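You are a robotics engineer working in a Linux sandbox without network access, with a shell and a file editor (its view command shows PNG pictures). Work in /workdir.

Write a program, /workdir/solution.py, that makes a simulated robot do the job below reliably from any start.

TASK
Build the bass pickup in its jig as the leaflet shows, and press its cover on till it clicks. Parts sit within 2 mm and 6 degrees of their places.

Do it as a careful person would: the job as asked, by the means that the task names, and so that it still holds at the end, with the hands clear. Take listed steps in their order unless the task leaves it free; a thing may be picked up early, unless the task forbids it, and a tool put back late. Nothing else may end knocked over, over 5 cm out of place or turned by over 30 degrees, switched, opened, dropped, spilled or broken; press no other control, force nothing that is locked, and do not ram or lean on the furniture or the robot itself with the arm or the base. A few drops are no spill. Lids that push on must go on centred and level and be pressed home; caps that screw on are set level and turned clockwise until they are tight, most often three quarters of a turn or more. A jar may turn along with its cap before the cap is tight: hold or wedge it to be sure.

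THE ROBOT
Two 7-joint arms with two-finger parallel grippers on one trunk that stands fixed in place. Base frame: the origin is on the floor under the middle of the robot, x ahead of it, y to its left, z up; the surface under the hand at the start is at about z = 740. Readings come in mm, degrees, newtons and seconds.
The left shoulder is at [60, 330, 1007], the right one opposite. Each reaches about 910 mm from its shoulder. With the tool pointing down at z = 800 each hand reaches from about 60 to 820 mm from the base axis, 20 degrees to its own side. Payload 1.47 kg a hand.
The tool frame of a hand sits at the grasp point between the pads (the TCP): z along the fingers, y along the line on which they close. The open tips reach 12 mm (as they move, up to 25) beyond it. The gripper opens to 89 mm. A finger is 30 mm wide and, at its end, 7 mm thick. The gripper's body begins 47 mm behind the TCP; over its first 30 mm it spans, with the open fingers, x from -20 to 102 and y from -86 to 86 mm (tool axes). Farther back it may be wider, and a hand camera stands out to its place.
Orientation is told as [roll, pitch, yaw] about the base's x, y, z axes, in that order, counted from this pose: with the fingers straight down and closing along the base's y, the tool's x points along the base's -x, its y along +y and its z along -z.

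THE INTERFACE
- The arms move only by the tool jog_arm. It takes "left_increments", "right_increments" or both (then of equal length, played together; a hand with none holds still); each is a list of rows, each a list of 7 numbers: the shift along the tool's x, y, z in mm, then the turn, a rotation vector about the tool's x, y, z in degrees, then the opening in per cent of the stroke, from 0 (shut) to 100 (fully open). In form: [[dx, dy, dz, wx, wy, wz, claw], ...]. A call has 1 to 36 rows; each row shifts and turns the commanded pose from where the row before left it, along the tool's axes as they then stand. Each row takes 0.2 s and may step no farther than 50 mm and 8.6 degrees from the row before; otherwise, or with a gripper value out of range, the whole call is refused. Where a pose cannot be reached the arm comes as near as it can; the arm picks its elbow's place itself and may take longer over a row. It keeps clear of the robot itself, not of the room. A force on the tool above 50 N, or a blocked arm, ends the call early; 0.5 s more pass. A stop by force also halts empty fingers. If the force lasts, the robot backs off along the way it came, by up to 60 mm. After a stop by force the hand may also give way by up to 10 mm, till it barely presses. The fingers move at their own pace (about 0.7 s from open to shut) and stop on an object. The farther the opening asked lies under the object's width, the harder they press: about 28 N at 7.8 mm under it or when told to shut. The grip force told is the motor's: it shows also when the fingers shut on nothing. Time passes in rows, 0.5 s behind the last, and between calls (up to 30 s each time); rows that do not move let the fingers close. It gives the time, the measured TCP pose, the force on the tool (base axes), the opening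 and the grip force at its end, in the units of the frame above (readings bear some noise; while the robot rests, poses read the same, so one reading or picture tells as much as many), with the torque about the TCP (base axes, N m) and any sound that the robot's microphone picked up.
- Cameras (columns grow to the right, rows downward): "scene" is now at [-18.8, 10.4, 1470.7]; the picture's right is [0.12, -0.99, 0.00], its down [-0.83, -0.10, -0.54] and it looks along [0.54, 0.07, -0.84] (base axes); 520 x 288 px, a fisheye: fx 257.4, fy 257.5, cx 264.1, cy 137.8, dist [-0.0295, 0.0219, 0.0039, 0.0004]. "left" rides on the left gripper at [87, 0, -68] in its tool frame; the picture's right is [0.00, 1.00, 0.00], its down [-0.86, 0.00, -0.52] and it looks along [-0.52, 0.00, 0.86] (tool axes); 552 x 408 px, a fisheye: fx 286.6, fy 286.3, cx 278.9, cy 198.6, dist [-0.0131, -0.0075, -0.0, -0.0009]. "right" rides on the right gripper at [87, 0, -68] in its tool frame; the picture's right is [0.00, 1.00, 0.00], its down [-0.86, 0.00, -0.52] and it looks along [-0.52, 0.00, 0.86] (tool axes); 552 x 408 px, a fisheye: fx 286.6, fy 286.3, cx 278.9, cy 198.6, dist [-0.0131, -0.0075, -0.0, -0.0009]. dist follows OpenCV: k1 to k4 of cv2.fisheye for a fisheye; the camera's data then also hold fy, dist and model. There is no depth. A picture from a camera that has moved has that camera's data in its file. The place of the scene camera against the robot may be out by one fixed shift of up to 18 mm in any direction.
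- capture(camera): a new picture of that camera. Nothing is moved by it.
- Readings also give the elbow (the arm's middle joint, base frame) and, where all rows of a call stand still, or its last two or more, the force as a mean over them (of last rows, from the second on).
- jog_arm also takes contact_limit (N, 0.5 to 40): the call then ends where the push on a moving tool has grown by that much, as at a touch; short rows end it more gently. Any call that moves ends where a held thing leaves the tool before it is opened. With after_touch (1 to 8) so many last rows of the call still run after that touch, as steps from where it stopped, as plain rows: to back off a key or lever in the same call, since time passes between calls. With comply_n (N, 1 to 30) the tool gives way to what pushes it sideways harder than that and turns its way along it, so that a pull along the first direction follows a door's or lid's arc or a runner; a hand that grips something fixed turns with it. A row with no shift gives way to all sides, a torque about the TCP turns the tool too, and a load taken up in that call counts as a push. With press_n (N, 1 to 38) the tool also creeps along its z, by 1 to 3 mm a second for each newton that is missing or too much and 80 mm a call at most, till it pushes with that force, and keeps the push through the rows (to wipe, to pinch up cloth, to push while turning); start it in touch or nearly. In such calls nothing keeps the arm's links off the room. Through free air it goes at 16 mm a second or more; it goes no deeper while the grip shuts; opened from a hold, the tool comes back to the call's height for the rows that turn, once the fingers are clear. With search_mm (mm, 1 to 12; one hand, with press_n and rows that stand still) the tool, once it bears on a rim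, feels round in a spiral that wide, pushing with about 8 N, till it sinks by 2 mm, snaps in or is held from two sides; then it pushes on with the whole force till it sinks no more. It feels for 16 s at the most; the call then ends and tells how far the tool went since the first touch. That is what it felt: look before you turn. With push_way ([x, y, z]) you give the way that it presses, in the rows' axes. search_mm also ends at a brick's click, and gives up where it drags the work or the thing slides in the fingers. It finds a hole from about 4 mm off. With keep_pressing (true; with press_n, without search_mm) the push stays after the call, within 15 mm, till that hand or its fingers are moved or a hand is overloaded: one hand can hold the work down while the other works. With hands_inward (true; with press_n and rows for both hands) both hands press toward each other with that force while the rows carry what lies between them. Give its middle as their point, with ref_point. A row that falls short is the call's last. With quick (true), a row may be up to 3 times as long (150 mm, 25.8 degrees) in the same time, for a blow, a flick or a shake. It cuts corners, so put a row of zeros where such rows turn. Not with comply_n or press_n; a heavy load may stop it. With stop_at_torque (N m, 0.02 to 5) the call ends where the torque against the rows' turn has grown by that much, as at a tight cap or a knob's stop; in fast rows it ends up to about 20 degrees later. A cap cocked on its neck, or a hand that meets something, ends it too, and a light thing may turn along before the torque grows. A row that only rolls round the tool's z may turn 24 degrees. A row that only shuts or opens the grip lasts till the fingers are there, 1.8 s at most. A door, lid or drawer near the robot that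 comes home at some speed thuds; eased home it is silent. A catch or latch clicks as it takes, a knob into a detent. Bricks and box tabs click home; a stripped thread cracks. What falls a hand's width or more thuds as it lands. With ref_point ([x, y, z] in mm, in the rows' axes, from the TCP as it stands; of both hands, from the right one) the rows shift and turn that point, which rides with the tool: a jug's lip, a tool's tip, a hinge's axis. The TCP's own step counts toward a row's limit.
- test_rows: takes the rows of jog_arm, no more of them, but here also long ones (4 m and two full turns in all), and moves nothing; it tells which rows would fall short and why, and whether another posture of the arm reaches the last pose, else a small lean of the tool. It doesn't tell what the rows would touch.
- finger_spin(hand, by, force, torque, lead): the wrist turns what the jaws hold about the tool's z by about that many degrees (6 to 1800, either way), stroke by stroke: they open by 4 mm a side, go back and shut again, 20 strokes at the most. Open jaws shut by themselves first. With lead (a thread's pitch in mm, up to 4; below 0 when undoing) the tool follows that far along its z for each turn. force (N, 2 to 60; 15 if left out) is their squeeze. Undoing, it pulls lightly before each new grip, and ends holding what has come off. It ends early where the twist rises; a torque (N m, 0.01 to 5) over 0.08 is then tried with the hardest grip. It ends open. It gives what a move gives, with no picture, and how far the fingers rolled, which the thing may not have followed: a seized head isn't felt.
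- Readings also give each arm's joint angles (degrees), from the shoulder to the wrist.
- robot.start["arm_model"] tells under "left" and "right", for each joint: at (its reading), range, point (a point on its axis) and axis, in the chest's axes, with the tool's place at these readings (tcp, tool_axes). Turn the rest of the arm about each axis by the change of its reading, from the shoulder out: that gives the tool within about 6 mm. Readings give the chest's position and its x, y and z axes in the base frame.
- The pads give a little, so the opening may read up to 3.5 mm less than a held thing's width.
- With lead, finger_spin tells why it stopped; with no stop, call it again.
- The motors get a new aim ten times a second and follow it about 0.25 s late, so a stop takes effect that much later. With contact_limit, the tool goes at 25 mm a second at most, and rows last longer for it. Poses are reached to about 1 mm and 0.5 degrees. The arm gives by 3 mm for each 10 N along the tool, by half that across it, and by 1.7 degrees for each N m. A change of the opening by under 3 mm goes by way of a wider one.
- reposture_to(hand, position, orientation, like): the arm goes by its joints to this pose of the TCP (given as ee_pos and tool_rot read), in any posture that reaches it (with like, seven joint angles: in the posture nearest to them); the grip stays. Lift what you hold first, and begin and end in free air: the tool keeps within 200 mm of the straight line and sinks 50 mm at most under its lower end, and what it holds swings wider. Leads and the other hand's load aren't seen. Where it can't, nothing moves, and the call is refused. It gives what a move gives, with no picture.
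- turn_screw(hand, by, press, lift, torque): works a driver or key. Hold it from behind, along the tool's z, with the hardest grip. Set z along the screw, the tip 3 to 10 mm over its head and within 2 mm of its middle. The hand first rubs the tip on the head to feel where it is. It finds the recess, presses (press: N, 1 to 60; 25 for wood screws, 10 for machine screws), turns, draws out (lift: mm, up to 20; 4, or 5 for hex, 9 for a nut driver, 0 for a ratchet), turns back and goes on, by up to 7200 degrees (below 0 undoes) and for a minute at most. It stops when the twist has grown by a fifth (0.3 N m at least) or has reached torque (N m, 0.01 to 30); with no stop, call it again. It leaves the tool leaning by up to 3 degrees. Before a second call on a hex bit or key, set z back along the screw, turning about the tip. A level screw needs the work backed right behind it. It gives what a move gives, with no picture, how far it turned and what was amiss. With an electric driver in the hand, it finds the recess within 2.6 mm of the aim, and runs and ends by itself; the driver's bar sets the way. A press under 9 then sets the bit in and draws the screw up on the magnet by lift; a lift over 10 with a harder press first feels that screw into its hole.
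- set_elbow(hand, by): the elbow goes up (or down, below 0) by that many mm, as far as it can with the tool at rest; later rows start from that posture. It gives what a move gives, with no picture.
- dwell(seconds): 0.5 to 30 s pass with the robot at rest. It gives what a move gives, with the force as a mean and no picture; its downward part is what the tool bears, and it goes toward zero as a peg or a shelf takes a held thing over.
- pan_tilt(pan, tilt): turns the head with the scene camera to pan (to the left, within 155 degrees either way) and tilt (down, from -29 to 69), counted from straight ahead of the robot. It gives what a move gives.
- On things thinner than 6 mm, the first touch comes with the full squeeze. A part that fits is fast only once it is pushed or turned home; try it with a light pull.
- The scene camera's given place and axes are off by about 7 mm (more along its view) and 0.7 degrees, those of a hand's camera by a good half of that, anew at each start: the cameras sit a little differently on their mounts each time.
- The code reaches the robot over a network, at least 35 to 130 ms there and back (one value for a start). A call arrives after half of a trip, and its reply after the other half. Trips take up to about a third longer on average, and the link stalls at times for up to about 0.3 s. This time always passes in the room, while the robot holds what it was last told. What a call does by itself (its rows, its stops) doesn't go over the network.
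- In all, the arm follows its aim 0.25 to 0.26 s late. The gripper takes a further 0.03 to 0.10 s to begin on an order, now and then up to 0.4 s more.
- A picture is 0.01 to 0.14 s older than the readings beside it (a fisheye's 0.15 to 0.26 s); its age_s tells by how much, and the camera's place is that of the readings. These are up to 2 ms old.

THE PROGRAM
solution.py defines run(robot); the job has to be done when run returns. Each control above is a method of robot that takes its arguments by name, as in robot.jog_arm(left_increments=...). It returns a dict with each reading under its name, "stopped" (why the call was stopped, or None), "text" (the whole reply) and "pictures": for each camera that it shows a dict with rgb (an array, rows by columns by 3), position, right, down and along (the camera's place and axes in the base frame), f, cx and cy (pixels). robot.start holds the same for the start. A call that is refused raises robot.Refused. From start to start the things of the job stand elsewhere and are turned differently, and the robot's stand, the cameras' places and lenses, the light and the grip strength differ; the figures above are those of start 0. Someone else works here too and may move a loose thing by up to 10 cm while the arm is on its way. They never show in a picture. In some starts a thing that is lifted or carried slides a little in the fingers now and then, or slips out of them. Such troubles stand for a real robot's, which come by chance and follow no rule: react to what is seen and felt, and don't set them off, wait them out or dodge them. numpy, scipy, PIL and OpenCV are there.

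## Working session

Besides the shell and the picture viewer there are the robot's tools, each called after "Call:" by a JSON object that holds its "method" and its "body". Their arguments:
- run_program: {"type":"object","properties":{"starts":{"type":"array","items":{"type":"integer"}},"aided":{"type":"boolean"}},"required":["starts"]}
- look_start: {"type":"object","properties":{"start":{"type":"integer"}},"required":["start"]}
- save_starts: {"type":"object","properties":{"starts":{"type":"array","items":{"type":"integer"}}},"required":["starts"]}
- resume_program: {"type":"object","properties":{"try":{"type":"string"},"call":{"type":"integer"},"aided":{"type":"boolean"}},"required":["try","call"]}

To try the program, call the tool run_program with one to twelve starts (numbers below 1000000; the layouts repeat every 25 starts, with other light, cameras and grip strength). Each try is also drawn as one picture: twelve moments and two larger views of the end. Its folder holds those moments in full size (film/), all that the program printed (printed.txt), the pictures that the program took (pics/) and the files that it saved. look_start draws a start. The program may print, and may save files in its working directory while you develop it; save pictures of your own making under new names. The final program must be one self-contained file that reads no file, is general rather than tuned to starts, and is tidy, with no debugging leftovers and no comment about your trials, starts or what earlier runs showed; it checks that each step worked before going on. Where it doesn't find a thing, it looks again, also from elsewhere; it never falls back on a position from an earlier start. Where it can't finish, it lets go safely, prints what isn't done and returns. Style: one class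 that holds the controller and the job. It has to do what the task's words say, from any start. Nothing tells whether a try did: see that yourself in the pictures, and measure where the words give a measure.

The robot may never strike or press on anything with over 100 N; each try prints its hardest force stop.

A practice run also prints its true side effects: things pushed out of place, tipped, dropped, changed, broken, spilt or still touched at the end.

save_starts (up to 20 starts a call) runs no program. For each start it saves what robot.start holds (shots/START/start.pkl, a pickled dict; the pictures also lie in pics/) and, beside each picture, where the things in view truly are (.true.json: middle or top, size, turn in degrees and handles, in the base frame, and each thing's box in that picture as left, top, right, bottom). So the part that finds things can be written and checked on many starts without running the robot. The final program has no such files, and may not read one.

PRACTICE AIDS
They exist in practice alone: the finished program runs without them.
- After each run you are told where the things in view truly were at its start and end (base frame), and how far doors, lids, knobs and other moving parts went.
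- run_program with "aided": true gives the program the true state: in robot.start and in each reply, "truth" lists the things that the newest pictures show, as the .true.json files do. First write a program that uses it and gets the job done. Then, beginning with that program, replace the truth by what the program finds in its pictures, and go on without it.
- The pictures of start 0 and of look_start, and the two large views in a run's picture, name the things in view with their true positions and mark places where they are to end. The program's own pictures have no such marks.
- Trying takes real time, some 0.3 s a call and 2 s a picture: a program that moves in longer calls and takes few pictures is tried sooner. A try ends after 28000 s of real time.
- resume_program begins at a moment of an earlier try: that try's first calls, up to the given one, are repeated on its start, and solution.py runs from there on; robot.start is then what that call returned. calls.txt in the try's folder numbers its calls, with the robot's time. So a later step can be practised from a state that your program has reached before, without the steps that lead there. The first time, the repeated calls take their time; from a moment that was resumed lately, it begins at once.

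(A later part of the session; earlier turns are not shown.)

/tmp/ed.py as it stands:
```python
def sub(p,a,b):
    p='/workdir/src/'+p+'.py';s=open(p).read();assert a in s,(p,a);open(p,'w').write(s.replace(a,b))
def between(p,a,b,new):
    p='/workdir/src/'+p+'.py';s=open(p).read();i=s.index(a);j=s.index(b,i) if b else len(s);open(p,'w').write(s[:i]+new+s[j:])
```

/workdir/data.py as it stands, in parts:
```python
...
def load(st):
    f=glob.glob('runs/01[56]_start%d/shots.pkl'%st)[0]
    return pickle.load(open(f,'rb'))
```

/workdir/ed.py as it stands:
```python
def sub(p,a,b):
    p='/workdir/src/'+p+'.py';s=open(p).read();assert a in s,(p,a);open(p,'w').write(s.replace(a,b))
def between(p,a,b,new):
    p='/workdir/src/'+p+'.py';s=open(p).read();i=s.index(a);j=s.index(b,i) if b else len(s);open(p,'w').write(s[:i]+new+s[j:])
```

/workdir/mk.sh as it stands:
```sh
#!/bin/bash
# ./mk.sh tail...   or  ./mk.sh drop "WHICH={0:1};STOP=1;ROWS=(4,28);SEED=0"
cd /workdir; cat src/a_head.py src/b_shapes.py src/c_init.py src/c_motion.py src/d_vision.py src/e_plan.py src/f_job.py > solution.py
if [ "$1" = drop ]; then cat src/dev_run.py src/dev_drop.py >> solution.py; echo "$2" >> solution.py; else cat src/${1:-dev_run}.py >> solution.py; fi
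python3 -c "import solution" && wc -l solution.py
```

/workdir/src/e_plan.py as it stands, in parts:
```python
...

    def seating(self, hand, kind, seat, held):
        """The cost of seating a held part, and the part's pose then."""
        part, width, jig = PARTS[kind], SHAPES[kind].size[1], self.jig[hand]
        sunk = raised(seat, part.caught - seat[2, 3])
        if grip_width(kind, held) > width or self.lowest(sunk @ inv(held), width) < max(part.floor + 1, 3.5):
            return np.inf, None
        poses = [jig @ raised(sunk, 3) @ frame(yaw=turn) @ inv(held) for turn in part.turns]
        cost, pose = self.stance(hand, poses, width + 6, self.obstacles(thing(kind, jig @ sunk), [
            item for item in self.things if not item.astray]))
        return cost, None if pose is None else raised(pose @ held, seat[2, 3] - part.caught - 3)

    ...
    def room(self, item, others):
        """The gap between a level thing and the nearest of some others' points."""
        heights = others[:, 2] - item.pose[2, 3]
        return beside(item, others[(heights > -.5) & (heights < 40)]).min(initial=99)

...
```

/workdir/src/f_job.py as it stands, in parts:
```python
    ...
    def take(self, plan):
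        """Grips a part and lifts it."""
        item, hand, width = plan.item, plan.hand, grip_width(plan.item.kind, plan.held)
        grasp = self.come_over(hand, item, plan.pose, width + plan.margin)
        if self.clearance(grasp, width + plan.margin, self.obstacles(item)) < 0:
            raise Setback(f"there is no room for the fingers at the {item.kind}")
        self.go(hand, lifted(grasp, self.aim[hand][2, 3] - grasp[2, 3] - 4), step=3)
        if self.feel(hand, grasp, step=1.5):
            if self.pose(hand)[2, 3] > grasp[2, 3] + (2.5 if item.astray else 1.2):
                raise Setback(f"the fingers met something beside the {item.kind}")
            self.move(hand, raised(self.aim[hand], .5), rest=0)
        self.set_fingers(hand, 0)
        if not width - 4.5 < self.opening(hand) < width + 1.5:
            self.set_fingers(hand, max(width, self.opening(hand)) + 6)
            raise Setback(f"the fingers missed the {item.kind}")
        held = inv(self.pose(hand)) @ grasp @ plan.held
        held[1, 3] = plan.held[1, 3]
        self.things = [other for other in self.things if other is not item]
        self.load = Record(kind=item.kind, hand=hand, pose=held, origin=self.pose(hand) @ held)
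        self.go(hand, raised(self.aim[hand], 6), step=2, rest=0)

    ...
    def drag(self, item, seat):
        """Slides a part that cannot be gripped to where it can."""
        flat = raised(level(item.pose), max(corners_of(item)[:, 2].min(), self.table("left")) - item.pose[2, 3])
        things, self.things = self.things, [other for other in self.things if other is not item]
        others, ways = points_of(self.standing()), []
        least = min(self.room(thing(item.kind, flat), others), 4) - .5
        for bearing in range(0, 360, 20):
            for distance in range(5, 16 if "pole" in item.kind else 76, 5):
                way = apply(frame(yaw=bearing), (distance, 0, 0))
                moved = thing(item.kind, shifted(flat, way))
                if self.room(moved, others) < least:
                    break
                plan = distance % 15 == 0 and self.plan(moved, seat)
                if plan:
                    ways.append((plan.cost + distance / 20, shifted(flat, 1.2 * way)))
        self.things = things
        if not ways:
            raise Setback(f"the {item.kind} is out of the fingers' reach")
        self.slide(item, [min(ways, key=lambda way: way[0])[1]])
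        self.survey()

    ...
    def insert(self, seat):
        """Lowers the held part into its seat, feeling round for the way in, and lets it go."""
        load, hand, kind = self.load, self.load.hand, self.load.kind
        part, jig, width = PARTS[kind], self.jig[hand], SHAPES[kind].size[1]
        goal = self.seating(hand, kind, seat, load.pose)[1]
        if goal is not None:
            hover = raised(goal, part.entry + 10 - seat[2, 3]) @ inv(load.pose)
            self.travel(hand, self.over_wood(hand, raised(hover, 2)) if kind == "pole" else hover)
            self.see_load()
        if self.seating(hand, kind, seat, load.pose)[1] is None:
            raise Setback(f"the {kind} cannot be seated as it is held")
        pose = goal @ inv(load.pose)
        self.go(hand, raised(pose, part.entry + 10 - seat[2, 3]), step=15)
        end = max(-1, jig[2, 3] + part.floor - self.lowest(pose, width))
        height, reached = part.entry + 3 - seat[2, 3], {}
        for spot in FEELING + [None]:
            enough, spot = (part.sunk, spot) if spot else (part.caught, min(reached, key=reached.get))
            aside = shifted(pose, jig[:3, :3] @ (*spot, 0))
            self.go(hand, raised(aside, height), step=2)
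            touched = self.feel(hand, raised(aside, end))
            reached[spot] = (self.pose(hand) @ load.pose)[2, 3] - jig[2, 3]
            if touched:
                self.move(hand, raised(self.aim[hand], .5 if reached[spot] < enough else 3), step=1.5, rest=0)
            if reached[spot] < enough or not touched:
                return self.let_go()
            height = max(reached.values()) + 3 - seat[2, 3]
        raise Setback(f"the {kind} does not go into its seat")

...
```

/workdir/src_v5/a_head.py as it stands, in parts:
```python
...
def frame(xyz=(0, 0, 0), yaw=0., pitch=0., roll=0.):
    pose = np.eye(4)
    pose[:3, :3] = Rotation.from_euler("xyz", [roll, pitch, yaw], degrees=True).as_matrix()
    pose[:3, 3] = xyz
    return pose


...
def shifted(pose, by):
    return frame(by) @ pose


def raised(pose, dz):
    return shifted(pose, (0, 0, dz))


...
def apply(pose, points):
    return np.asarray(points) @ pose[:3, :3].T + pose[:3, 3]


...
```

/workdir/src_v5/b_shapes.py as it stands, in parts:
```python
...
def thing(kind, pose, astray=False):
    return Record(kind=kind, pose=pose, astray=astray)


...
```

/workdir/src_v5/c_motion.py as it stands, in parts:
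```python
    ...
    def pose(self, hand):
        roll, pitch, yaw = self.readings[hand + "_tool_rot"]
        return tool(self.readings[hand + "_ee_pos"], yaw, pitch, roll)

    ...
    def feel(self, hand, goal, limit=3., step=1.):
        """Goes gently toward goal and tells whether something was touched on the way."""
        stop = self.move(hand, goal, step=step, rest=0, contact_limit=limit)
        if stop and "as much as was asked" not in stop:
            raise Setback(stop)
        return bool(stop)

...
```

Call:
{"method": "run_program", "body": {"starts": [76,83,84,85,86,100,101,102,103,104], "aided": true}}

```text
start 76: the program ran to its end; ended at 744 s after 527 calls; force stops 0; side effects: none; picture: runs/037_start76/film.png
truly, at the start (base frame, mm): pickup baseplate middle [536.0, 199.0, 750.0], turned -108.0 degrees; ferrite bar middle [515.0, -15.0, 757.0], turned -90.0 degrees; wound coil middle [599.0, 104.0, 746.0], turned 18.0 degrees; wound coil middle [702.0, 105.0, 746.0], turned -91.0 degrees; pole piece middle [691.0, -394.0, 752.0], turned -159.0 degrees; pole piece middle [726.0, -375.0, 752.0], turned -150.0 degrees; pole piece middle [766.0, -276.0, 752.0], turned 74.0 degrees; pole piece middle [606.0, -268.0, 752.0], turned -78.0 degrees; pole piece middle [600.0, 43.0, 752.0], turned 117.0 degrees; pole piece middle [766.0, -186.0, 752.0], turned -128.0 degrees; pole piece middle [747.0, -72.0, 752.0], turned -82.0 degrees; pole piece middle [505.0, -360.0, 752.0], turned -45.0 degrees; pickup cover middle [515.0, -147.0, 750.0], turned -14.0 degrees; pole holder middle [685.0, -230.0, 747.0], turned -90.0 degrees; magnet rest middle [515.0, -15.0, 747.0], turned -90.0 degrees
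truly, at the end (base frame, mm): pickup baseplate middle [675.0, -40.0, 769.0], turned -90.0 degrees; wound coil middle [686.0, -40.0, 773.0], turned -89.0 degrees; wound coil middle [664.0, -41.0, 773.0], turned -89.0 degrees; pole piece middle [686.0, -30.0, 773.0], turned 156.0 degrees; pole piece middle [664.0, -69.0, 773.0], turned -121.0 degrees; pole piece middle [663.0, -31.0, 773.0], turned -48.0 degrees; pickup cover middle [675.0, -40.0, 773.0], turned 90.0 degrees; pole holder middle [685.0, -230.0, 747.0], turned -90.0 degrees
Setback: the coil is no longer where it was
The pickup is built and its cover has clicked.
built 13 robot time 744.0 real 691

start 83: the program ran to its end; ended at 700 s after 488 calls; force stops 0; side effects: none; picture: runs/037_start83/film.png
truly, at the start (base frame, mm): pickup baseplate middle [554.0, 264.0, 750.0], turned -83.0 degrees; ferrite bar middle [535.0, -11.0, 757.0], turned -63.0 degrees; wound coil middle [649.0, 157.0, 746.0], turned 67.0 degrees; wound coil middle [501.0, 129.0, 746.0], turned -83.0 degrees; pole piece middle [548.0, -309.0, 752.0], turned -95.0 degrees; pole piece middle [607.0, -107.0, 752.0], turned 53.0 degrees; pole piece middle [464.0, -25.0, 752.0], turned 9.0 degrees; pole piece middle [562.0, 63.0, 752.0], turned 9.0 degrees; pole piece middle [753.0, -119.0, 752.0], turned 107.0 degrees; pole piece middle [556.0, 105.0, 752.0], turned 79.0 degrees; pole piece middle [669.0, -329.0, 752.0], turned -74.0 degrees; pickup cover middle [519.0, -158.0, 750.0], turned -92.0 degrees; magnet rest middle [535.0, -11.0, 747.0], turned -63.0 degrees; pole holder middle [685.0, -180.0, 747.0], turned -90.0 degrees
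truly, at the end (base frame, mm): pole piece middle [687.0, 20.0, 773.0], turned -79.0 degrees; pole piece middle [664.0, 39.0, 773.0], turned 76.0 degrees; pole piece middle [687.0, 39.0, 773.0], turned 30.0 degrees; pole piece middle [687.0, -18.0, 773.0], turned -7.0 degrees; pole piece middle [664.0, 1.0, 773.0], turned 126.0 degrees; pole piece middle [664.0, -18.0, 773.0], turned -2.0 degrees; pole piece middle [687.0, 1.0, 773.0], turned 64.0 degrees; pole piece middle [664.0, 20.0, 773.0], turned -50.0 degrees; pickup cover middle [675.0, 10.0, 773.0], turned -90.0 degrees
The pickup is built and its cover has clicked.
built 13 robot time 699.9 real 643

start 84: the program ran to its end; ended at 912 s after 620 calls; force stops 0; side effects: none; picture: runs/037_start84/film.png
truly, at the start (base frame, mm): pickup baseplate middle [763.0, 191.0, 751.0], turned 95.0 degrees; ferrite bar middle [541.0, 116.0, 757.0], turned -88.0 degrees; wound coil middle [552.0, 224.0, 746.0], turned -63.0 degrees; wound coil middle [678.0, 325.0, 746.0], turned 13.0 degrees; pole piece middle [616.0, -40.0, 752.0], turned -25.0 degrees; pole piece middle [698.0, -210.0, 752.0], turned 152.0 degrees; pole piece middle [577.0, -125.0, 752.0], turned -109.0 degrees; pole piece middle [476.0, 66.0, 752.0], turned -150.0 degrees; pole piece middle [527.0, -106.0, 752.0], turned -122.0 degrees; pole piece middle [595.0, 97.0, 752.0], turned -7.0 degrees; pole piece middle [613.0, 62.0, 752.0], turned -104.0 degrees; pickup cover middle [518.0, -13.0, 750.0], turned 110.0 degrees; magnet rest middle [541.0, 116.0, 747.0], turned -88.0 degrees
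truly, at the end (base frame, mm): pole piece middle [663.0, 139.0, 773.0], turned -11.0 degrees; pole piece middle [663.0, 101.0, 773.0], turned -160.0 degrees; pole piece middle [686.0, 101.0, 773.0], turned -78.0 degrees; pole piece middle [686.0, 139.0, 773.0], turned -137.0 degrees; pole piece middle [664.0, 120.0, 773.0], turned 152.0 degrees; pole piece middle [686.0, 120.0, 773.0], turned -94.0 degrees; pole piece middle [686.0, 82.0, 773.0], turned -30.0 degrees; pole piece middle [663.0, 82.0, 773.0], turned -120.0 degrees; pickup cover middle [675.0, 111.0, 773.0], turned 90.0 degrees; magnet rest middle [541.0, 116.0, 747.0], turned -88.0 degrees
Setback: the coil is no longer where it was
Setback: the pole cannot be seated as it is held
The pickup is built and its cover has clicked.
built 13 robot time 912.4 real 857

start 85: the program ran to its end; ended at 723 s after 526 calls; force stops 0; side effects: none; picture: runs/037_start85/film.png
truly, at the start (base frame, mm): pickup baseplate middle [559.0, 263.0, 751.0], turned 144.0 degrees; ferrite bar middle [531.0, 22.0, 757.0], turned -95.0 degrees; wound coil middle [707.0, 356.0, 746.0], turned -163.0 degrees; wound coil middle [546.0, 144.0, 746.0], turned -174.0 degrees; pole piece middle [464.0, 176.0, 752.0], turned 99.0 degrees; pole piece middle [618.0, -139.0, 752.0], turned -58.0 degrees; pole piece middle [581.0, 24.0, 752.0], turned 171.0 degrees; pole piece middle [612.0, -96.0, 752.0], turned -108.0 degrees; pole piece middle [592.0, -32.0, 752.0], turned -16.0 degrees; pole piece middle [750.0, -27.0, 752.0], turned -65.0 degrees; pole piece middle [503.0, -57.0, 752.0], turned 152.0 degrees; pole piece middle [755.0, 87.0, 752.0], turned -55.0 degrees; pickup cover middle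 [537.0, -184.0, 750.0], turned 94.0 degrees; magnet rest middle [531.0, 22.0, 747.0], turned -95.0 degrees; pole holder middle [685.0, -130.0, 747.0], turned -90.0 degrees
truly, at the end (base frame, mm): pole piece middle [687.0, 89.0, 773.0], turned 102.0 degrees; pole piece middle [664.0, 69.0, 773.0], turned -73.0 degrees; pole piece middle [687.0, 51.0, 773.0], turned 169.0 degrees; pole piece middle [663.0, 88.0, 773.0], turned -80.0 degrees; pole piece middle [687.0, 32.0, 773.0], turned -18.0 degrees; pole piece middle [664.0, 51.0, 773.0], turned -88.0 degrees; pole piece middle [687.0, 70.0, 773.0], turned 172.0 degrees; pole piece middle [664.0, 32.0, 773.0], turned -77.0 degrees; pickup cover middle [675.0, 60.0, 773.0], turned 90.0 degrees
Setback: the pole cannot be seated as it is held
The pickup is built and its cover has clicked.
built 13 robot time 723.1 real 704

start 86: the program ran to its end; ended at 671 s after 463 calls; force stops 0; side effects: none; picture: runs/037_start86/film.png
truly, at the start (base frame, mm): pickup baseplate middle [492.0, 27.0, 750.0], turned -95.0 degrees; ferrite bar middle [522.0, -136.0, 757.0], turned -93.0 degrees; wound coil middle [521.0, 174.0, 746.0], turned -112.0 degrees; wound coil middle [710.0, 202.0, 746.0], turned 62.0 degrees; pole piece middle [711.0, -407.0, 752.0], turned -52.0 degrees; pole piece middle [509.0, -54.0, 752.0], turned -111.0 degrees; pole piece middle [541.0, -270.0, 752.0], turned -80.0 degrees; pole piece middle [471.0, -167.0, 752.0], turned 160.0 degrees; pole piece middle [564.0, 85.0, 752.0], turned 124.0 degrees; pole piece middle [645.0, 56.0, 752.0], turned 65.0 degrees; pole piece middle [503.0, -272.0, 752.0], turned 159.0 degrees; pole piece middle [718.0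, -4.0, 752.0], turned 100.0 degrees; pickup cover middle [534.0, -370.0, 750.0], turned 175.0 degrees; magnet rest middle [522.0, -136.0, 747.0], turned -93.0 degrees; pole holder middle [635.0, -230.0, 747.0], turned -90.0 degrees
truly, at the end (base frame, mm): pickup baseplate middle [625.0, -39.0, 769.0], turned -90.0 degrees; ferrite bar middle [625.0, -39.0, 764.0], turned -90.0 degrees; wound coil middle [637.0, -39.0, 773.0], turned 90.0 degrees; wound coil middle [614.0, -39.0, 773.0], turned -90.0 degrees; pole piece middle [637.0, -67.0, 773.0], turned -53.0 degrees; pole piece middle [636.0, -11.0, 773.0], turned 175.0 degrees; pole piece middle [614.0, -11.0, 773.0], turned 109.0 degrees; pole piece middle [614.0, -30.0, 773.0], turned -2.0 degrees; pole piece middle [637.0, -30.0, 773.0], turned -168.0 degrees; pole piece middle [614.0, -68.0, 773.0], turned 131.0 degrees; pickup cover middle [625.0, -39.0, 773.0], turned -90.0 degrees; pole holder middle [635.0, -230.0, 747.0], turned -90.0 degrees; magnet rest middle [522.0, -136.0, 747.0], turned -93.0 degrees
The pickup is built and its cover has clicked.
built 13 robot time 671.0 real 617

start 100: the program ran to its end; ended at 1003 s after 667 calls; force stops 0; side effects: none; picture: runs/037_start100/film.png
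truly, at the start (base frame, mm): pickup baseplate middle [588.0, 239.0, 750.0], turned -102.0 degrees; ferrite bar middle [541.0, 103.0, 757.0], turned -96.0 degrees; wound coil middle [603.0, 36.0, 746.0], turned -95.0 degrees; wound coil middle [699.0, 322.0, 746.0], turned 147.0 degrees; pole piece middle [491.0, 215.0, 752.0], turned 129.0 degrees; pole piece middle [683.0, 192.0, 752.0], turned 156.0 degrees; pole piece middle [575.0, -75.0, 752.0], turned 37.0 degrees; pole piece middle [759.0, 116.0, 752.0], turned -86.0 degrees; pole piece middle [503.0, -90.0, 752.0], turned 81.0 degrees; pole piece middle [670.0, 261.0, 752.0], turned 5.0 degrees; pole piece middle [558.0, -3.0, 752.0], turned 38.0 degrees; pole piece middle [592.0, 159.0, 752.0], turned 64.0 degrees; pickup cover middle [531.0, -176.0, 750.0], turned 173.0 degrees; magnet rest middle [541.0, 103.0, 747.0], turned -96.0 degrees; pole holder middle [685.0, -130.0, 747.0], turned -90.0 degrees
truly, at the end (base frame, mm): wound coil middle [664.0, 60.0, 773.0], turned -90.0 degrees; pole piece middle [687.0, 89.0, 773.0], turned 128.0 degrees; pole piece middle [664.0, 51.0, 773.0], turned 146.0 degrees; pole piece middle [687.0, 32.0, 773.0], turned 52.0 degrees; pole piece middle [664.0, 31.0, 773.0], turned -98.0 degrees; pole piece middle [687.0, 70.0, 773.0], turned 101.0 degrees; pole piece middle [664.0, 70.0, 773.0], turned -12.0 degrees; pole piece middle [687.0, 51.0, 773.0], turned -50.0 degrees; pole piece middle [664.0, 89.0, 773.0], turned 64.0 degrees; pickup cover middle [675.0, 60.0, 773.0], turned 90.0 degrees; magnet rest middle [541.0, 103.0, 747.0], turned -96.0 degrees
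Setback: the pole is no longer where it was
The pickup is built and its cover has clicked.
built 13 robot time 1003.3 real 932

start 101: the program ran to its end; ended at 704 s after 499 calls; force stops 0; side effects: none; picture: runs/037_start101/film.png
truly, at the start (base frame, mm): pickup baseplate middle [536.0, 199.0, 750.0], turned -108.0 degrees; ferrite bar middle [515.0, -15.0, 757.0], turned -90.0 degrees; wound coil middle [599.0, 104.0, 746.0], turned 18.0 degrees; wound coil middle [702.0, 105.0, 746.0], turned -91.0 degrees; pole piece middle [691.0, -394.0, 752.0], turned -159.0 degrees; pole piece middle [726.0, -375.0, 752.0], turned -150.0 degrees; pole piece middle [766.0, -276.0, 752.0], turned 74.0 degrees; pole piece middle [606.0, -268.0, 752.0], turned -78.0 degrees; pole piece middle [600.0, 43.0, 752.0], turned 117.0 degrees; pole piece middle [766.0, -186.0, 752.0], turned -128.0 degrees; pole piece middle [747.0, -72.0, 752.0], turned -82.0 degrees; pole piece middle [505.0, -360.0, 752.0], turned -45.0 degrees; pickup cover middle [515.0, -147.0, 750.0], turned -14.0 degrees; magnet rest middle [515.0, -15.0, 747.0], turned -90.0 degrees; pole holder middle [685.0, -230.0, 747.0], turned -90.0 degrees
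truly, at the end (base frame, mm): pickup baseplate middle [675.0, -39.0, 769.0], turned -90.0 degrees; ferrite bar middle [674.0, -39.0, 764.0], turned -90.0 degrees; wound coil middle [686.0, -39.0, 773.0], turned 90.0 degrees; wound coil middle [663.0, -40.0, 773.0], turned -90.0 degrees; pole piece middle [686.0, -29.0, 773.0], turned 155.0 degrees; pole piece middle [664.0, -68.0, 773.0], turned -118.0 degrees; pole piece middle [663.0, -30.0, 773.0], turned -54.0 degrees; pickup cover middle [675.0, -39.0, 773.0], turned 90.0 degrees; pole holder middle [685.0, -230.0, 747.0], turned -90.0 degrees
Setback: the fingers missed the bar
The pickup is built and its cover has clicked.
built 13 robot time 703.5 real 694

start 102: the program ran to its end; ended at 777 s after 516 calls; force stops 0; side effects: none; picture: runs/037_start102/film.png
truly, at the start (base frame, mm): pickup baseplate middle [446.0, 225.0, 751.0], turned -139.0 degrees; ferrite bar middle [459.0, 71.0, 757.0], turned -105.0 degrees; wound coil middle [621.0, 312.0, 746.0], turned 33.0 degrees; wound coil middle [636.0, 205.0, 746.0], turned 55.0 degrees; pole piece middle [509.0, -151.0, 752.0], turned -92.0 degrees; pole piece middle [421.0, -22.0, 752.0], turned 12.0 degrees; pole piece middle [642.0, -77.0, 752.0], turned 169.0 degrees; pole piece middle [675.0, 88.0, 752.0], turned 153.0 degrees; pole piece middle [366.0, 147.0, 752.0], turned -79.0 degrees; pole piece middle [749.0, -172.0, 752.0], turned -42.0 degrees; pole piece middle [457.0, -48.0, 752.0], turned 25.0 degrees; pole piece middle [616.0, -239.0, 752.0], turned 37.0 degrees; pickup cover middle [416.0, -166.0, 750.0], turned -46.0 degrees; pole holder middle [585.0, -130.0, 747.0], turned -90.0 degrees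; magnet rest middle [459.0, 71.0, 747.0], turned -105.0 degrees
truly, at the end (base frame, mm): pickup baseplate middle [575.0, 61.0, 769.0], turned 90.0 degrees; wound coil middle [587.0, 61.0, 773.0], turned -90.0 degrees; wound coil middle [564.0, 61.0, 773.0], turned -90.0 degrees; pole piece middle [587.0, 32.0, 773.0], turned -83.0 degrees; pole piece middle [587.0, 70.0, 773.0], turned 29.0 degrees; pole piece middle [564.0, 70.0, 773.0], turned 124.0 degrees; pole piece middle [564.0, 51.0, 773.0], turned -130.0 degrees; pole piece middle [587.0, 89.0, 773.0], turned -77.0 degrees; pole piece middle [564.0, 32.0, 773.0], turned 9.0 degrees; pole piece middle [587.0, 51.0, 773.0], turned 48.0 degrees; pole piece middle [564.0, 89.0, 773.0], turned 65.0 degrees; pickup cover middle [575.0, 61.0, 773.0], turned 90.0 degrees; tuning machine middle [655.0, -574.0, 758.0], turned -90.0 degrees; tuning machine middle [656.0, -636.0, 758.0], turned -90.0 degrees; pole holder middle [585.0, -130.0, 747.0], turned -90.0 degrees; magnet rest middle [459.0, 71.0, 747.0], turned -105.0 degrees
Setback: the pole slipped out of the fingers
The pickup is built and its cover has clicked.
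built 13 robot time 776.5 real 731

start 103: the program ran to its end; ended at 702 s after 468 calls; force stops 0; side effects: none; picture: runs/037_start103/film.png
truly, at the start (base frame, mm): pickup baseplate middle [518.0, 202.0, 750.0], turned 65.0 degrees; ferrite bar middle [441.0, 34.0, 757.0], turned -95.0 degrees; wound coil middle [661.0, 234.0, 746.0], turned 36.0 degrees; wound coil middle [651.0, 141.0, 746.0], turned 168.0 degrees; pole piece middle [506.0, 6.0, 752.0], turned 168.0 degrees; pole piece middle [474.0, -198.0, 752.0], turned 3.0 degrees; pole piece middle [582.0, -362.0, 752.0], turned -102.0 degrees; pole piece middle [697.0, -75.0, 752.0], turned -63.0 degrees; pole piece middle [569.0, -188.0, 752.0], turned -179.0 degrees; pole piece middle [543.0, 122.0, 752.0], turned 62.0 degrees; pole piece middle [524.0, -185.0, 752.0], turned -74.0 degrees; pole piece middle [681.0, 24.0, 752.0], turned -37.0 degrees; pickup cover middle [502.0, -103.0, 750.0], turned -126.0 degrees; magnet rest middle [441.0, 34.0, 747.0], turned -95.0 degrees; pole holder middle [635.0, -180.0, 747.0], turned -90.0 degrees
truly, at the end (base frame, mm): pickup baseplate middle [625.0, 11.0, 769.0], turned -90.0 degrees; wound coil middle [614.0, 10.0, 773.0], turned -90.0 degrees; wound coil middle [637.0, 11.0, 773.0], turned 90.0 degrees; pole piece middle [637.0, 20.0, 773.0], turned 164.0 degrees; pole piece middle [637.0, 39.0, 773.0], turned 27.0 degrees; pole piece middle [614.0, 20.0, 773.0], turned -75.0 degrees; pole piece middle [614.0, -18.0, 773.0], turned -26.0 degrees; pole piece middle [614.0, 39.0, 773.0], turned -167.0 degrees; pole piece middle [637.0, -18.0, 773.0], turned 68.0 degrees; pole piece middle [637.0, 1.0,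 773.0], turned -68.0 degrees; pole piece middle [614.0, 1.0, 773.0], turned -61.0 degrees; pickup cover middle [625.0, 11.0, 773.0], turned -90.0 degrees; pole holder middle [635.0, -180.0, 747.0], turned -90.0 degrees
The pickup is built and its cover has clicked.
built 13 robot time 702.3 real 652

start 104: the program ran to its end; ended at 724 s after 506 calls; force stops 0; side effects: none; picture: runs/037_start104/film.png
truly, at the start (base frame, mm): pickup baseplate middle [508.0, 157.0, 751.0], turned -170.0 degrees; ferrite bar middle [517.0, -23.0, 757.0], turned -96.0 degrees; wound coil middle [617.0, 221.0, 746.0], turned 131.0 degrees; wound coil middle [740.0, 186.0, 746.0], turned -146.0 degrees; pole piece middle [587.0, 18.0, 752.0], turned 63.0 degrees; pole piece middle [592.0, 111.0, 752.0], turned -75.0 degrees; pole piece middle [602.0, -303.0, 752.0], turned -123.0 degrees; pole piece middle [632.0, -303.0, 752.0], turned 95.0 degrees; pole piece middle [496.0, 67.0, 752.0], turned 124.0 degrees; pole piece middle [582.0, -264.0, 752.0], turned 27.0 degrees; pole piece middle [521.0, -222.0, 752.0], turned -114.0 degrees; pole piece middle [451.0, -79.0, 752.0], turned 68.0 degrees; pickup cover middle [570.0, -142.0, 750.0], turned -143.0 degrees; magnet rest middle [517.0, -23.0, 747.0], turned -96.0 degrees; pole holder middle [685.0, -180.0, 747.0], turned -90.0 degrees
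truly, at the end (base frame, mm): pickup baseplate middle [675.0, 11.0, 769.0], turned 90.0 degrees; wound coil middle [687.0, 11.0, 773.0], turned 90.0 degrees; wound coil middle [663.0, 11.0, 773.0], turned 90.0 degrees; pole piece middle [663.0, 39.0, 773.0], turned 67.0 degrees; pole piece middle [663.0, 21.0, 773.0], turned -82.0 degrees; pole piece middle [687.0, 20.0, 773.0], turned 118.0 degrees; pole piece middle [687.0, -18.0, 773.0], turned 66.0 degrees; pole piece middle [687.0, 1.0, 773.0], turned -102.0 degrees; pole piece middle [687.0, 39.0, 773.0], turned 80.0 degrees; pickup cover middle [675.0, 11.0, 773.0], turned -90.0 degrees
The pickup is built and its cover has clicked.
built 13 robot time 724.2 real 690
```

```bash
cd /workdir; python3 lg.py 037 | cut -c1-330; python3 st.py 37 37; grep -h -A3 'inspect .* baseplate' runs/037*/log.txt | grep 'fit' | sed 's/.* q /q /' | cut -c1-100 | awk 'NR%2==0'; grep -h -A2 'inspect .* bar' runs/037*/log.txt | grep 'fit S' | sed 's/.* q /q /' | cut -c1-100
```

```text
== 037_start100 push_home SEATED drag new coil(575,13,746,-95,0) new piece(541,-2,745,85,90) SEATED 495 !the pole is no longer where it was found fallen pole(541,-2,740,0,0,-6) put_down new piece(575,-2,752,-51,0) SEATED
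== 037_start101 new bar(533,-14,757,-85,0) 183 !the fingers missed the bar new bar(675,-40,764,-90,180) push_home SEATED
== 037_start102 push_home SEATED 631 !the pole slipped out of the fingers new piece(675,-117,752,-2,0) SEATED
== 037_start103 push_home SEATED
== 037_start104 push_home SEATED drag new coil(727,257,746,-146,0) SEATED
== 037_start76 push_home SEATED new coil(609,190,746,19,0) 234 !the coil is no longer where it was put_down new coil(576,-39,746,-90,0) SEATED
== 037_start83 push_home SEATED
== 037_start84 drag new basep(746,222,751,93,0) SEATED push_home SEATED new coil(731,281,746,-4,0) 339 !the coil is no longer where it was SEATED 629 !the pole cannot be seated as it is held put_down new piece(576,20,752,-173,0) found pole(575,20,740,0,0,0) SEATED
== 037_start85 push_home SEATED 543 !the pole cannot be seated as it is held put_down new piece(551,-60,752,-96,0) SEATED
== 037_start86 push_home SEATED
baseplate 10 touched 0.4
   miss [1.1 1.1 1.4 1.9 2.  2.1] ['037_start101', '037_start104']
   over [0.3 0.3 0.4 0.7 0.8 0.8] ['037_start101', '037_start76']
   ax [0.  0.1 0.3 0.4 0.5 0.6] ['037_start76', '037_start100']
   ay [0.2 0.2 0.5 0.7 0.7 0.7] ['037_start100', '037_start76']
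   q [0.9 0.9 1.  1.  1.  1. ] ['037_start85', '037_start103']
coil 20 touched 0.8
   miss [1.1 1.4 4.2 8.4 8.6 8.7] ['037_start86', '037_start100']
   over [0.3 0.3 0.7 1.  1.  1. ] ['037_start102', '037_start101']
   ax [0.  0.1 0.4 0.7 1.  1.5] ['037_start76', '037_start86']
   ay [0.1 0.1 0.4 0.7 0.8 0.8] ['037_start85', '037_start76']
   q [0.8 0.8 0.9 0.9 0.9 0.9] ['037_start100', '037_start100']
pole 80 touched 0.0
   miss [-1.3 -0.7  0.   0.8  1.2  2.9] ['037_start100', '037_start100']
   over [-1.4 -0.9 -0.1  0.7  1.   1.1] ['037_start83', '037_start101']
   ax [0.  0.  0.2 0.5 0.5 0.7] ['037_start101', '037_start76']
   ay [0.  0.  0.1 0.3 0.3 0.4] ['037_start101', '037_start76']
   q [0.3 0.7 1.  1.  1.  1. ] ['037_start100', '037_start86']
cover 10 touched 0.4
   miss [0.3 0.5 1.4 1.6 1.6 1.6] ['037_start84', '037_start76']
   over [-0.3 -0.1  1.   1.   1.   1.1] ['037_start100', '037_start86']
   ax [0.4 0.4 0.6 1.  1.1 1.2] ['037_start101', '037_start102']
   ay [0.2 0.2 0.3 0.5 0.7 0.7] ['037_start84', '037_start85']
   q [0.9 0.9 1.  1.  1.  1. ] ['037_start102', '037_start104']
q 0.81 d [-0.47  0.1   0.87 -0.02  0.21  0.09] [[675.00, 61.00], 759.00, 90.00, 0]
q 0.81 d [-0.37 -0.06  0.81 -0.51 -0.25 -0.04] [[675.00, -40.00], 759.00, -90.00, 0]
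q 0.84 d [-0.03 -0.29  0.94 -0.27  0.05  0.02] [[575.00, 60.00], 759.00, 90.00, 0]
q 0.82 d [-0.21 -0.09  0.68 -0.28  0.03  0.18] [[625.00, 10.00], 759.00, -90.00, 0]
q 0.82 d [-0.13 -0.28  0.46 -0.12 -0.26  0.11] [[675.00, 11.00], 759.00, 90.00, 0]
q 0.84 d [-0.51  0.13  0.85 -0.21 -0.08  0.29] [[675.00, -40.00], 759.00, -90.00, 0]
q 0.79 d [-0.35  0.12  0.71  0.11  0.01 -0.  ] [[675.00, 11.00], 759.00, -90.00, 0]
q 0.86 d [-0.58 -0.01  0.79 -0.37  0.25  0.01] [[674.00, 111.00], 759.00, 90.00, 0]
q 0.82 d [ 0.02 -0.22  0.85  0.2   0.31  0.  ] [[674.00, 60.00], 759.00, 90.00, 0]
q 0.82 d [-0.18 -0.11  0.91 -0.21  0.17  0.03] [[625.00, -39.00], 759.00, -90.00, 0]
q 0.87 d [-0.23 -0.28  0.01  0.    0.01  0.09] [[674.00, 61.00], 761.00, -90.00, 0]
q 0.99 d [ 0.08 -0.31  0.01 -0.   -0.01 -0.08] [[674.00, -40.00], 761.00, -90.00, 180]
q 0.93 d [ 0.16 -0.14  0.01  0.   -0.01  0.52] [[574.00, 60.00], 761.00, -89.00, 0]
q 0.79 d [ 0.04 -0.08  0.    0.   -0.01  0.12] [[625.00, 9.00], 761.00, -90.00, 0]
q 0.99 d [-0.01 -0.13  0.01 -0.   -0.01 -0.07] [[674.00, 10.00], 761.00, -90.00, 0]
q 0.97 d [ 0.   -0.47  0.01 -0.   -0.    0.19] [[674.00, -39.00], 761.00, -89.00, 0]
q 0.85 d [-0.03 -0.41  0.01 -0.    0.    0.11] [[674.00, 11.00], 761.00, -90.00, 0]
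q 0.87 d [ 0.06 -0.46  0.01 -0.    0.    0.05] [[674.00, 111.00], 761.00, -90.00, 0]
q 0.86 d [ 0.12 -0.38  0.01 -0.    0.01  0.  ] [[674.00, 60.00], 761.00, -90.00, 0]
q 0.87 d [ 0.13 -0.48  0.01 -0.    0.    0.03] [[624.00, -39.00], 761.00, -90.00, 0]
```

```bash
cd /workdir; f(){ awk -v a=$2 -v b=$3 '$1>a && $1<b' runs/$1/log.txt | cut -c1-${4:-175} | grep -v '  find '; }; f 037_start101 165 184; echo; f 037_start101 184 260 | grep -v 'fit T:jig' | head -14;  echo; f 037_start84 612 630 260; echo; f 037_start85 525 544 260; echo; grep -B12 -A5 'fit S:pole.* q 0.3' runs/037_start100/log.txt | tail -18| cut -c1-175
```

```text
 169.0     fit H:baseplate [22] [675.18 -39.62 759.23   0.1   -0.5  -89.81] q 0.97 d [-0.01  0.24  0.43  0.12 -0.41  0.24] [[675.00, -40.00], 759.00, -90.00, 0]
 169.0  -> inspect <kind=baseplate pose=[-0.01  0.24  0.43  0.12 -0.41  0.24] astray=False>
 169.0 take <item=<kind=bar pose=[514.82 -15.27 754.43   0.     0.    89.52] astray=False> hand=right held=[ -0.     0.    26.69 180.     0.   180.  ] pose=[514.82 -15.27 781.
 174.8     fit T:bar [23] [515.2  -15.08 754.34   0.    -0.01  89.62] q 0.90 d [ 0.19 -0.38 -0.09  0.   -0.01  0.1 ] [[515.00, -15.00], 754.00, -90.00, 0]
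 177.6     fit T:bar [24] [515.16 -15.1  754.25  -0.    -0.02  89.6 ] q 0.96 d [-0.02  0.04 -0.14 -0.   -0.01 -0.02] [[515.00, -15.00], 754.00, -90.00, 0]
 181.1     feel False at [515.3 -16.2 782.6] miss [ 0.14 -1.1   1.59] F [0.50, -0.40, 0.20]
 182.4   !! jog_arm stopped in row 3 (right hand): the held thing left the tool; the commanded pose is now the measured one None [] [right, [515.00, -15.80, 784.40], 0.00]
 182.4   ~~ NEW ferrite bar [524.00, -14.00, 757.00] -85.00 0 jog_arm [515.  -15.8 784.4]
 182.4     shut 0.00 19.70
 183.8   ~~ NEW ferrite bar [533.00, -14.00, 757.00] -85.00 0 jog_arm [515.3 -15.6 785. ]
 183.8 SETBACK in take the fingers missed the bar

 185.2   ~~ NEW ferrite bar [555.00, -12.00, 743.00] -86.00 180 jog_arm [515.7 -15.9 792.3]
 188.5 survey
 219.5 take <item=<kind=bar pose=[554.85 -12.25 740.54   0.     0.    94.34] astray=False> hand=right held=[ 14.     0.    26.69 180.     0.   180.  ] pose=[555.91 -26.21 767.
 233.6     fit T:bar [33] [554.8  -12.04 740.41   0.    -0.01  94.06] q 0.99 d [ 0.21  0.03 -0.13  0.   -0.01 -0.27] [[555.00, -12.00], 740.00, -86.00, 180]
 236.3     fit T:bar [34] [554.76 -11.63 740.29  -0.    -0.03  94.27] q 0.99 d [ 0.41  0.01 -0.19 -0.   -0.02  0.21] [[555.00, -12.00], 740.00, -86.00, 180]
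 241.8     feel False at [557.4 -26.2 767.5] miss [ 1.6  -0.61  0.43] F [0.30, -0.50, 1.20]
 243.2     shut 11.20 28.10
 244.3 insert [-0.01  0.24  2.    0.    0.    0.24]
 250.9     fit H:bar [35] [677.09 -38.58 775.04   0.18  -0.07 -89.46] q 1.00 d [-0.09 -0.    0.31  0.08  0.13 -0.03] [[677.00, -39.00], 775.00, -89.00, 179]
 250.9  -> load [  14.72    0.     27.11  179.88   -0.   -179.94]
 255.5     feel True at [674.5 -54.  789.1] miss [-0.7   0.22  2.14] F [0.40, 0.00, 0.70]
 257.6   ~~ NEW ferrite bar [675.00, -40.00, 764.00] -90.00 180 jog_arm [674.7 -54.  790.2]
 259.2 push_home <kind=bar pose=[675.15 -39.66 761.48  -0.01  -0.06 -89.99] astray=True> [-0.01  0.24  2.    0.    0.    0.24]
 259.2 slide <kind=bar pose=[675.15 -39.66 761.48  -0.01  -0.06 -89.99] astray=True> [[675.15 -39.66 761.48  -0.01  -0.06 -89.99], [675.16 -42.16 761.48  -0.01  -0.06 -89.99],

 619.8     fit T:pole [78] [ 697.31 -210.11  740.27   -0.      0.     -0.03] q 0.93 d [ 0.32 -0.12 -0.01 -0.    0.   -0.08] [[698.00, -210.00], 740.00, 152.00, 0]
 622.6     fit T:pole [79] [ 697.11 -210.08  740.28   -0.01    0.     -0.21] q 0.93 d [-0.21  0.03  0.01 -0.01  0.   -0.18] [[698.00, -210.00], 740.00, 152.00, 0]
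 626.5     feel False at [ 694.5 -210.6  779.8] miss [ 0.99  0.43 -0.14] F [-1.10, 1.40, 0.20]
 628.0     shut 9.50 28.40
 629.2 insert [-10.14 -11.99   2.     0.     0.     0.  ]
 629.2 SETBACK in insert the pole cannot be seated as it is held

 527.0     fit T:pole [62] [749.44 -27.48 739.99  -0.    -0.    -0.  ] q 0.60 d [-0.22 -0.87 -0.02 -0.   -0.   -0.  ] [[750.00, -27.00], 740.00, -65.00, 0]
 527.0     fit D:pole [62] [749.67 -27.63 739.98   0.     0.01   0.02] q 0.50 d [ 0.   -1.01 -0.02  0.    0.01  0.02] [[750.00, -27.00], 740.00, -65.00, 0]
 527.0     fit S:pole [62] [749.43 -27.17 739.98  -0.    -0.     0.  ] q 0.75 d [-0.23 -0.55 -0.03 -0.   -0.    0.  ] [[750.00, -27.00], 740.00, -65.00, 0]
 529.8     fit T:pole [63] [749.79 -26.87 739.95  -0.     0.01   0.01] q 0.57 d [ 0.36  0.3  -0.04 -0.    0.01  0.01] [[750.00, -27.00], 740.00, -65.00, 0]
 529.8     fit D:pole [63] [749.68 -27.37 739.97   0.     0.    -0.02] q 0.74 d [ 0.25 -0.2  -0.02  0.    0.   -0.02] [[750.00, -27.00], 740.00, -65.00, 0]
 534.1     feel False at [742.6 -25.  778.5] miss [ 0.02  0.47 -0.34] F [-0.10, 0.30, 0.40]
 535.4     shut 9.40 28.10
 536.7 insert [  9.45 -11.99   2.     0.     0.     0.  ]
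 543.4     fit H:pole [64] [676.4  117.7  791.39   0.1    0.01 150.35] q 0.65 d [ 0.48 -0.12  0.21  0.    0.01 -0.  ] [[677.00, 118.00], 791.00, -80.00, 0]
 543.4  -> load [  -6.47   -0.12   38.4  -177.29    0.   -179.98]
 543.4 SETBACK in insert the pole cannot be seated as it is held

 473.8     fit H:pole [58] [688.94 109.81 792.18  -0.03   0.01 149.72] q 0.92 d [ 0.23  0.42  0.16 -0.03  0.01 -0.  ] [[689.00, 110.00], 792.00, 96.00, 1]
 473.8  -> load [  -1.06    0.42   40.02  179.87   -0.   -179.82]
 480.0     feel False at [688.6  69.8 810.5] miss [ 0.64 -0.77 -0.47] F [-0.20, 0.00, 0.20]
 482.9 inspect left pole [-10.51  11.71   2.     0.     0.     0.  ]
 486.6     fit S:pole [59] [686.54  70.21 760.34   0.02   0.   -90.1 ] q 0.96 d [ 0.44 -0.25 -0.67  0.01  0.02  0.  ] [[687.00, 70.00], 761.00, 101.00, 0]
 486.6  -> inspect <kind=pole pose=[-10.07  11.47   1.33   0.01   0.02   0.  ] astray=False>
 486.6 take <item=<kind=pole pose=[557.14  -2.66 739.99   0.     0.     0.  ] astray=False> hand=left held=[ -0.     0.    39.94 180.     0.   180.  ] pose=[557.14  -2.66 779.
 492.2     fit T:pole [60] [553.5   -4.2  740.01  -0.    -0.    -0.01] q 0.28 d [-3.65 -1.54  0.02 -0.   -0.   -0.01]
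 492.2     fit D:pole [60] [556.55  -3.49 739.98   0.     0.     0.09] q 0.33 d [-0.59 -0.83 -0.01  0.    0.    0.09]
 492.2     fit S:pole [60] [557.19  -4.44 739.98   0.    -0.    -0.  ] q 0.42 d [ 0.05 -1.77 -0.01  0.   -0.   -0.  ]
 495.1     fit T:pole [61] [555.33  -1.21 740.06  -0.    -0.01   0.04] q 0.35 d [-1.82  1.45  0.07 -0.   -0.01  0.04]
 495.1     fit D:pole [61] [557.85  -2.12 739.98   0.    -0.    -0.06] q 0.28 d [ 0.71  0.55 -0.01  0.   -0.   -0.06]
 495.1     fit S:pole [61] [555.06  -1.27 740.01  -0.    -0.     0.  ] q 0.33 d [-2.08  1.39  0.02 -0.   -0.    0.  ]
 495.1 SETBACK in take the pole is no longer where it was
 499.9 survey
 532.1   find holder 1 [[ 685. -129.   90.]]
 532.1   find cover 1 [[ 531. -175.  173.]]
 532.1   find rest 1 [[541. 103.  83.]]
```

```bash
cd /workdir; python3 - <<'E'
from ed import *
between('f_job','        for bearing in range(0, 360, 20):','        self.things = things','''        for bearing in range(0, 360, 20):
            path = [shifted(flat, apply(frame(yaw=bearing), (distance, 0, 0)))
                    for distance in range(5, 21 if "pole" in item.kind else 81, 5)]
            gaps = [self.room(thing(item.kind, pose), others) for pose in path]
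            for i in range(3, len(path), 3):      # the finger goes a step farther than the part must
                plan = min(gaps[:i + 1]) > least and self.plan(thing(item.kind, path[i - 1]), seat)
                if plan:
                    ways.append((plan.cost + i / 4 + 50 / np.clip(min(gaps[2:i + 1]), 1, 15), path[i]))
''')
sub('e_plan','''    def seating(self, hand, kind, seat, held):
        """The cost of seating a held part, and the part's pose then."""''','''    def seating(self, hand, kind, seat, held, spare=1.):
        """The cost of seating a held part, with some height to spare under the fingers, and the part's pose then."""''')
sub('e_plan','< max(part.floor + 1, 3.5):','< max(part.floor, 2.5) + spare:')
sub('f_job','goal = self.seating(hand, kind, seat, load.pose)[1]','goal = self.seating(hand, kind, seat, load.pose, -.8)[1]')
sub('f_job','if self.seating(hand, kind, seat, load.pose)[1] is None:','if self.seating(hand, kind, seat, load.pose, -.8)[1] is None:')
E
cat > t9.py <<'E'
import glob,re,numpy as np
np.set_printoptions(precision=1,suppress=True,linewidth=200)
R=[]
for f in glob.glob('runs/03[5-7]*/log.txt'):
    L=open(f).read().split('\n')
    for a,b in zip(L,L[1:]):
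        if 'feel False' in a and ' shut ' in b: R.append([float(x) for x in re.findall(r'-?\d+\.\d*',a.split('miss')[1])[:3]])
R=np.array(R);print(len(R));print(np.percentile(R,(0,1,5,25,50,75,95,99,100),axis=0).T)
E
python3 t9.py
```

```text
404
[[-1.8 -1.5 -0.8 -0.3  0.1  0.4  0.9  1.4  1.6]
 [-2.3 -1.3 -0.9 -0.3  0.   0.3  0.7  1.4  2. ]
 [-1.6 -1.2 -0.8 -0.3  0.   0.3  0.7  1.4  2. ]]
```

```bash
cd /workdir; python3 - <<'E'
from ed import *
sub('f_job','''        if self.feel(hand, grasp, step=1.5):
            if self.pose(hand)[2, 3] > grasp[2, 3] + (2.5 if item.astray else 1.2):
''','''        touched = self.feel(hand, grasp, step=1.5)
        short = self.pose(hand)[2, 3] - grasp[2, 3]
        if touched or short > .8 and self.feel(hand, raised(grasp, -.7 * short)):
            if self.pose(hand)[2, 3] > grasp[2, 3] + (2.5 if item.astray else 1.2):
''')
E
./mk.sh drop "WHICH={0:1,1:1,2:1,3:1};STOP=4;ROWS=(6,26);SEED=5"
```

```text
1456 solution.py
```

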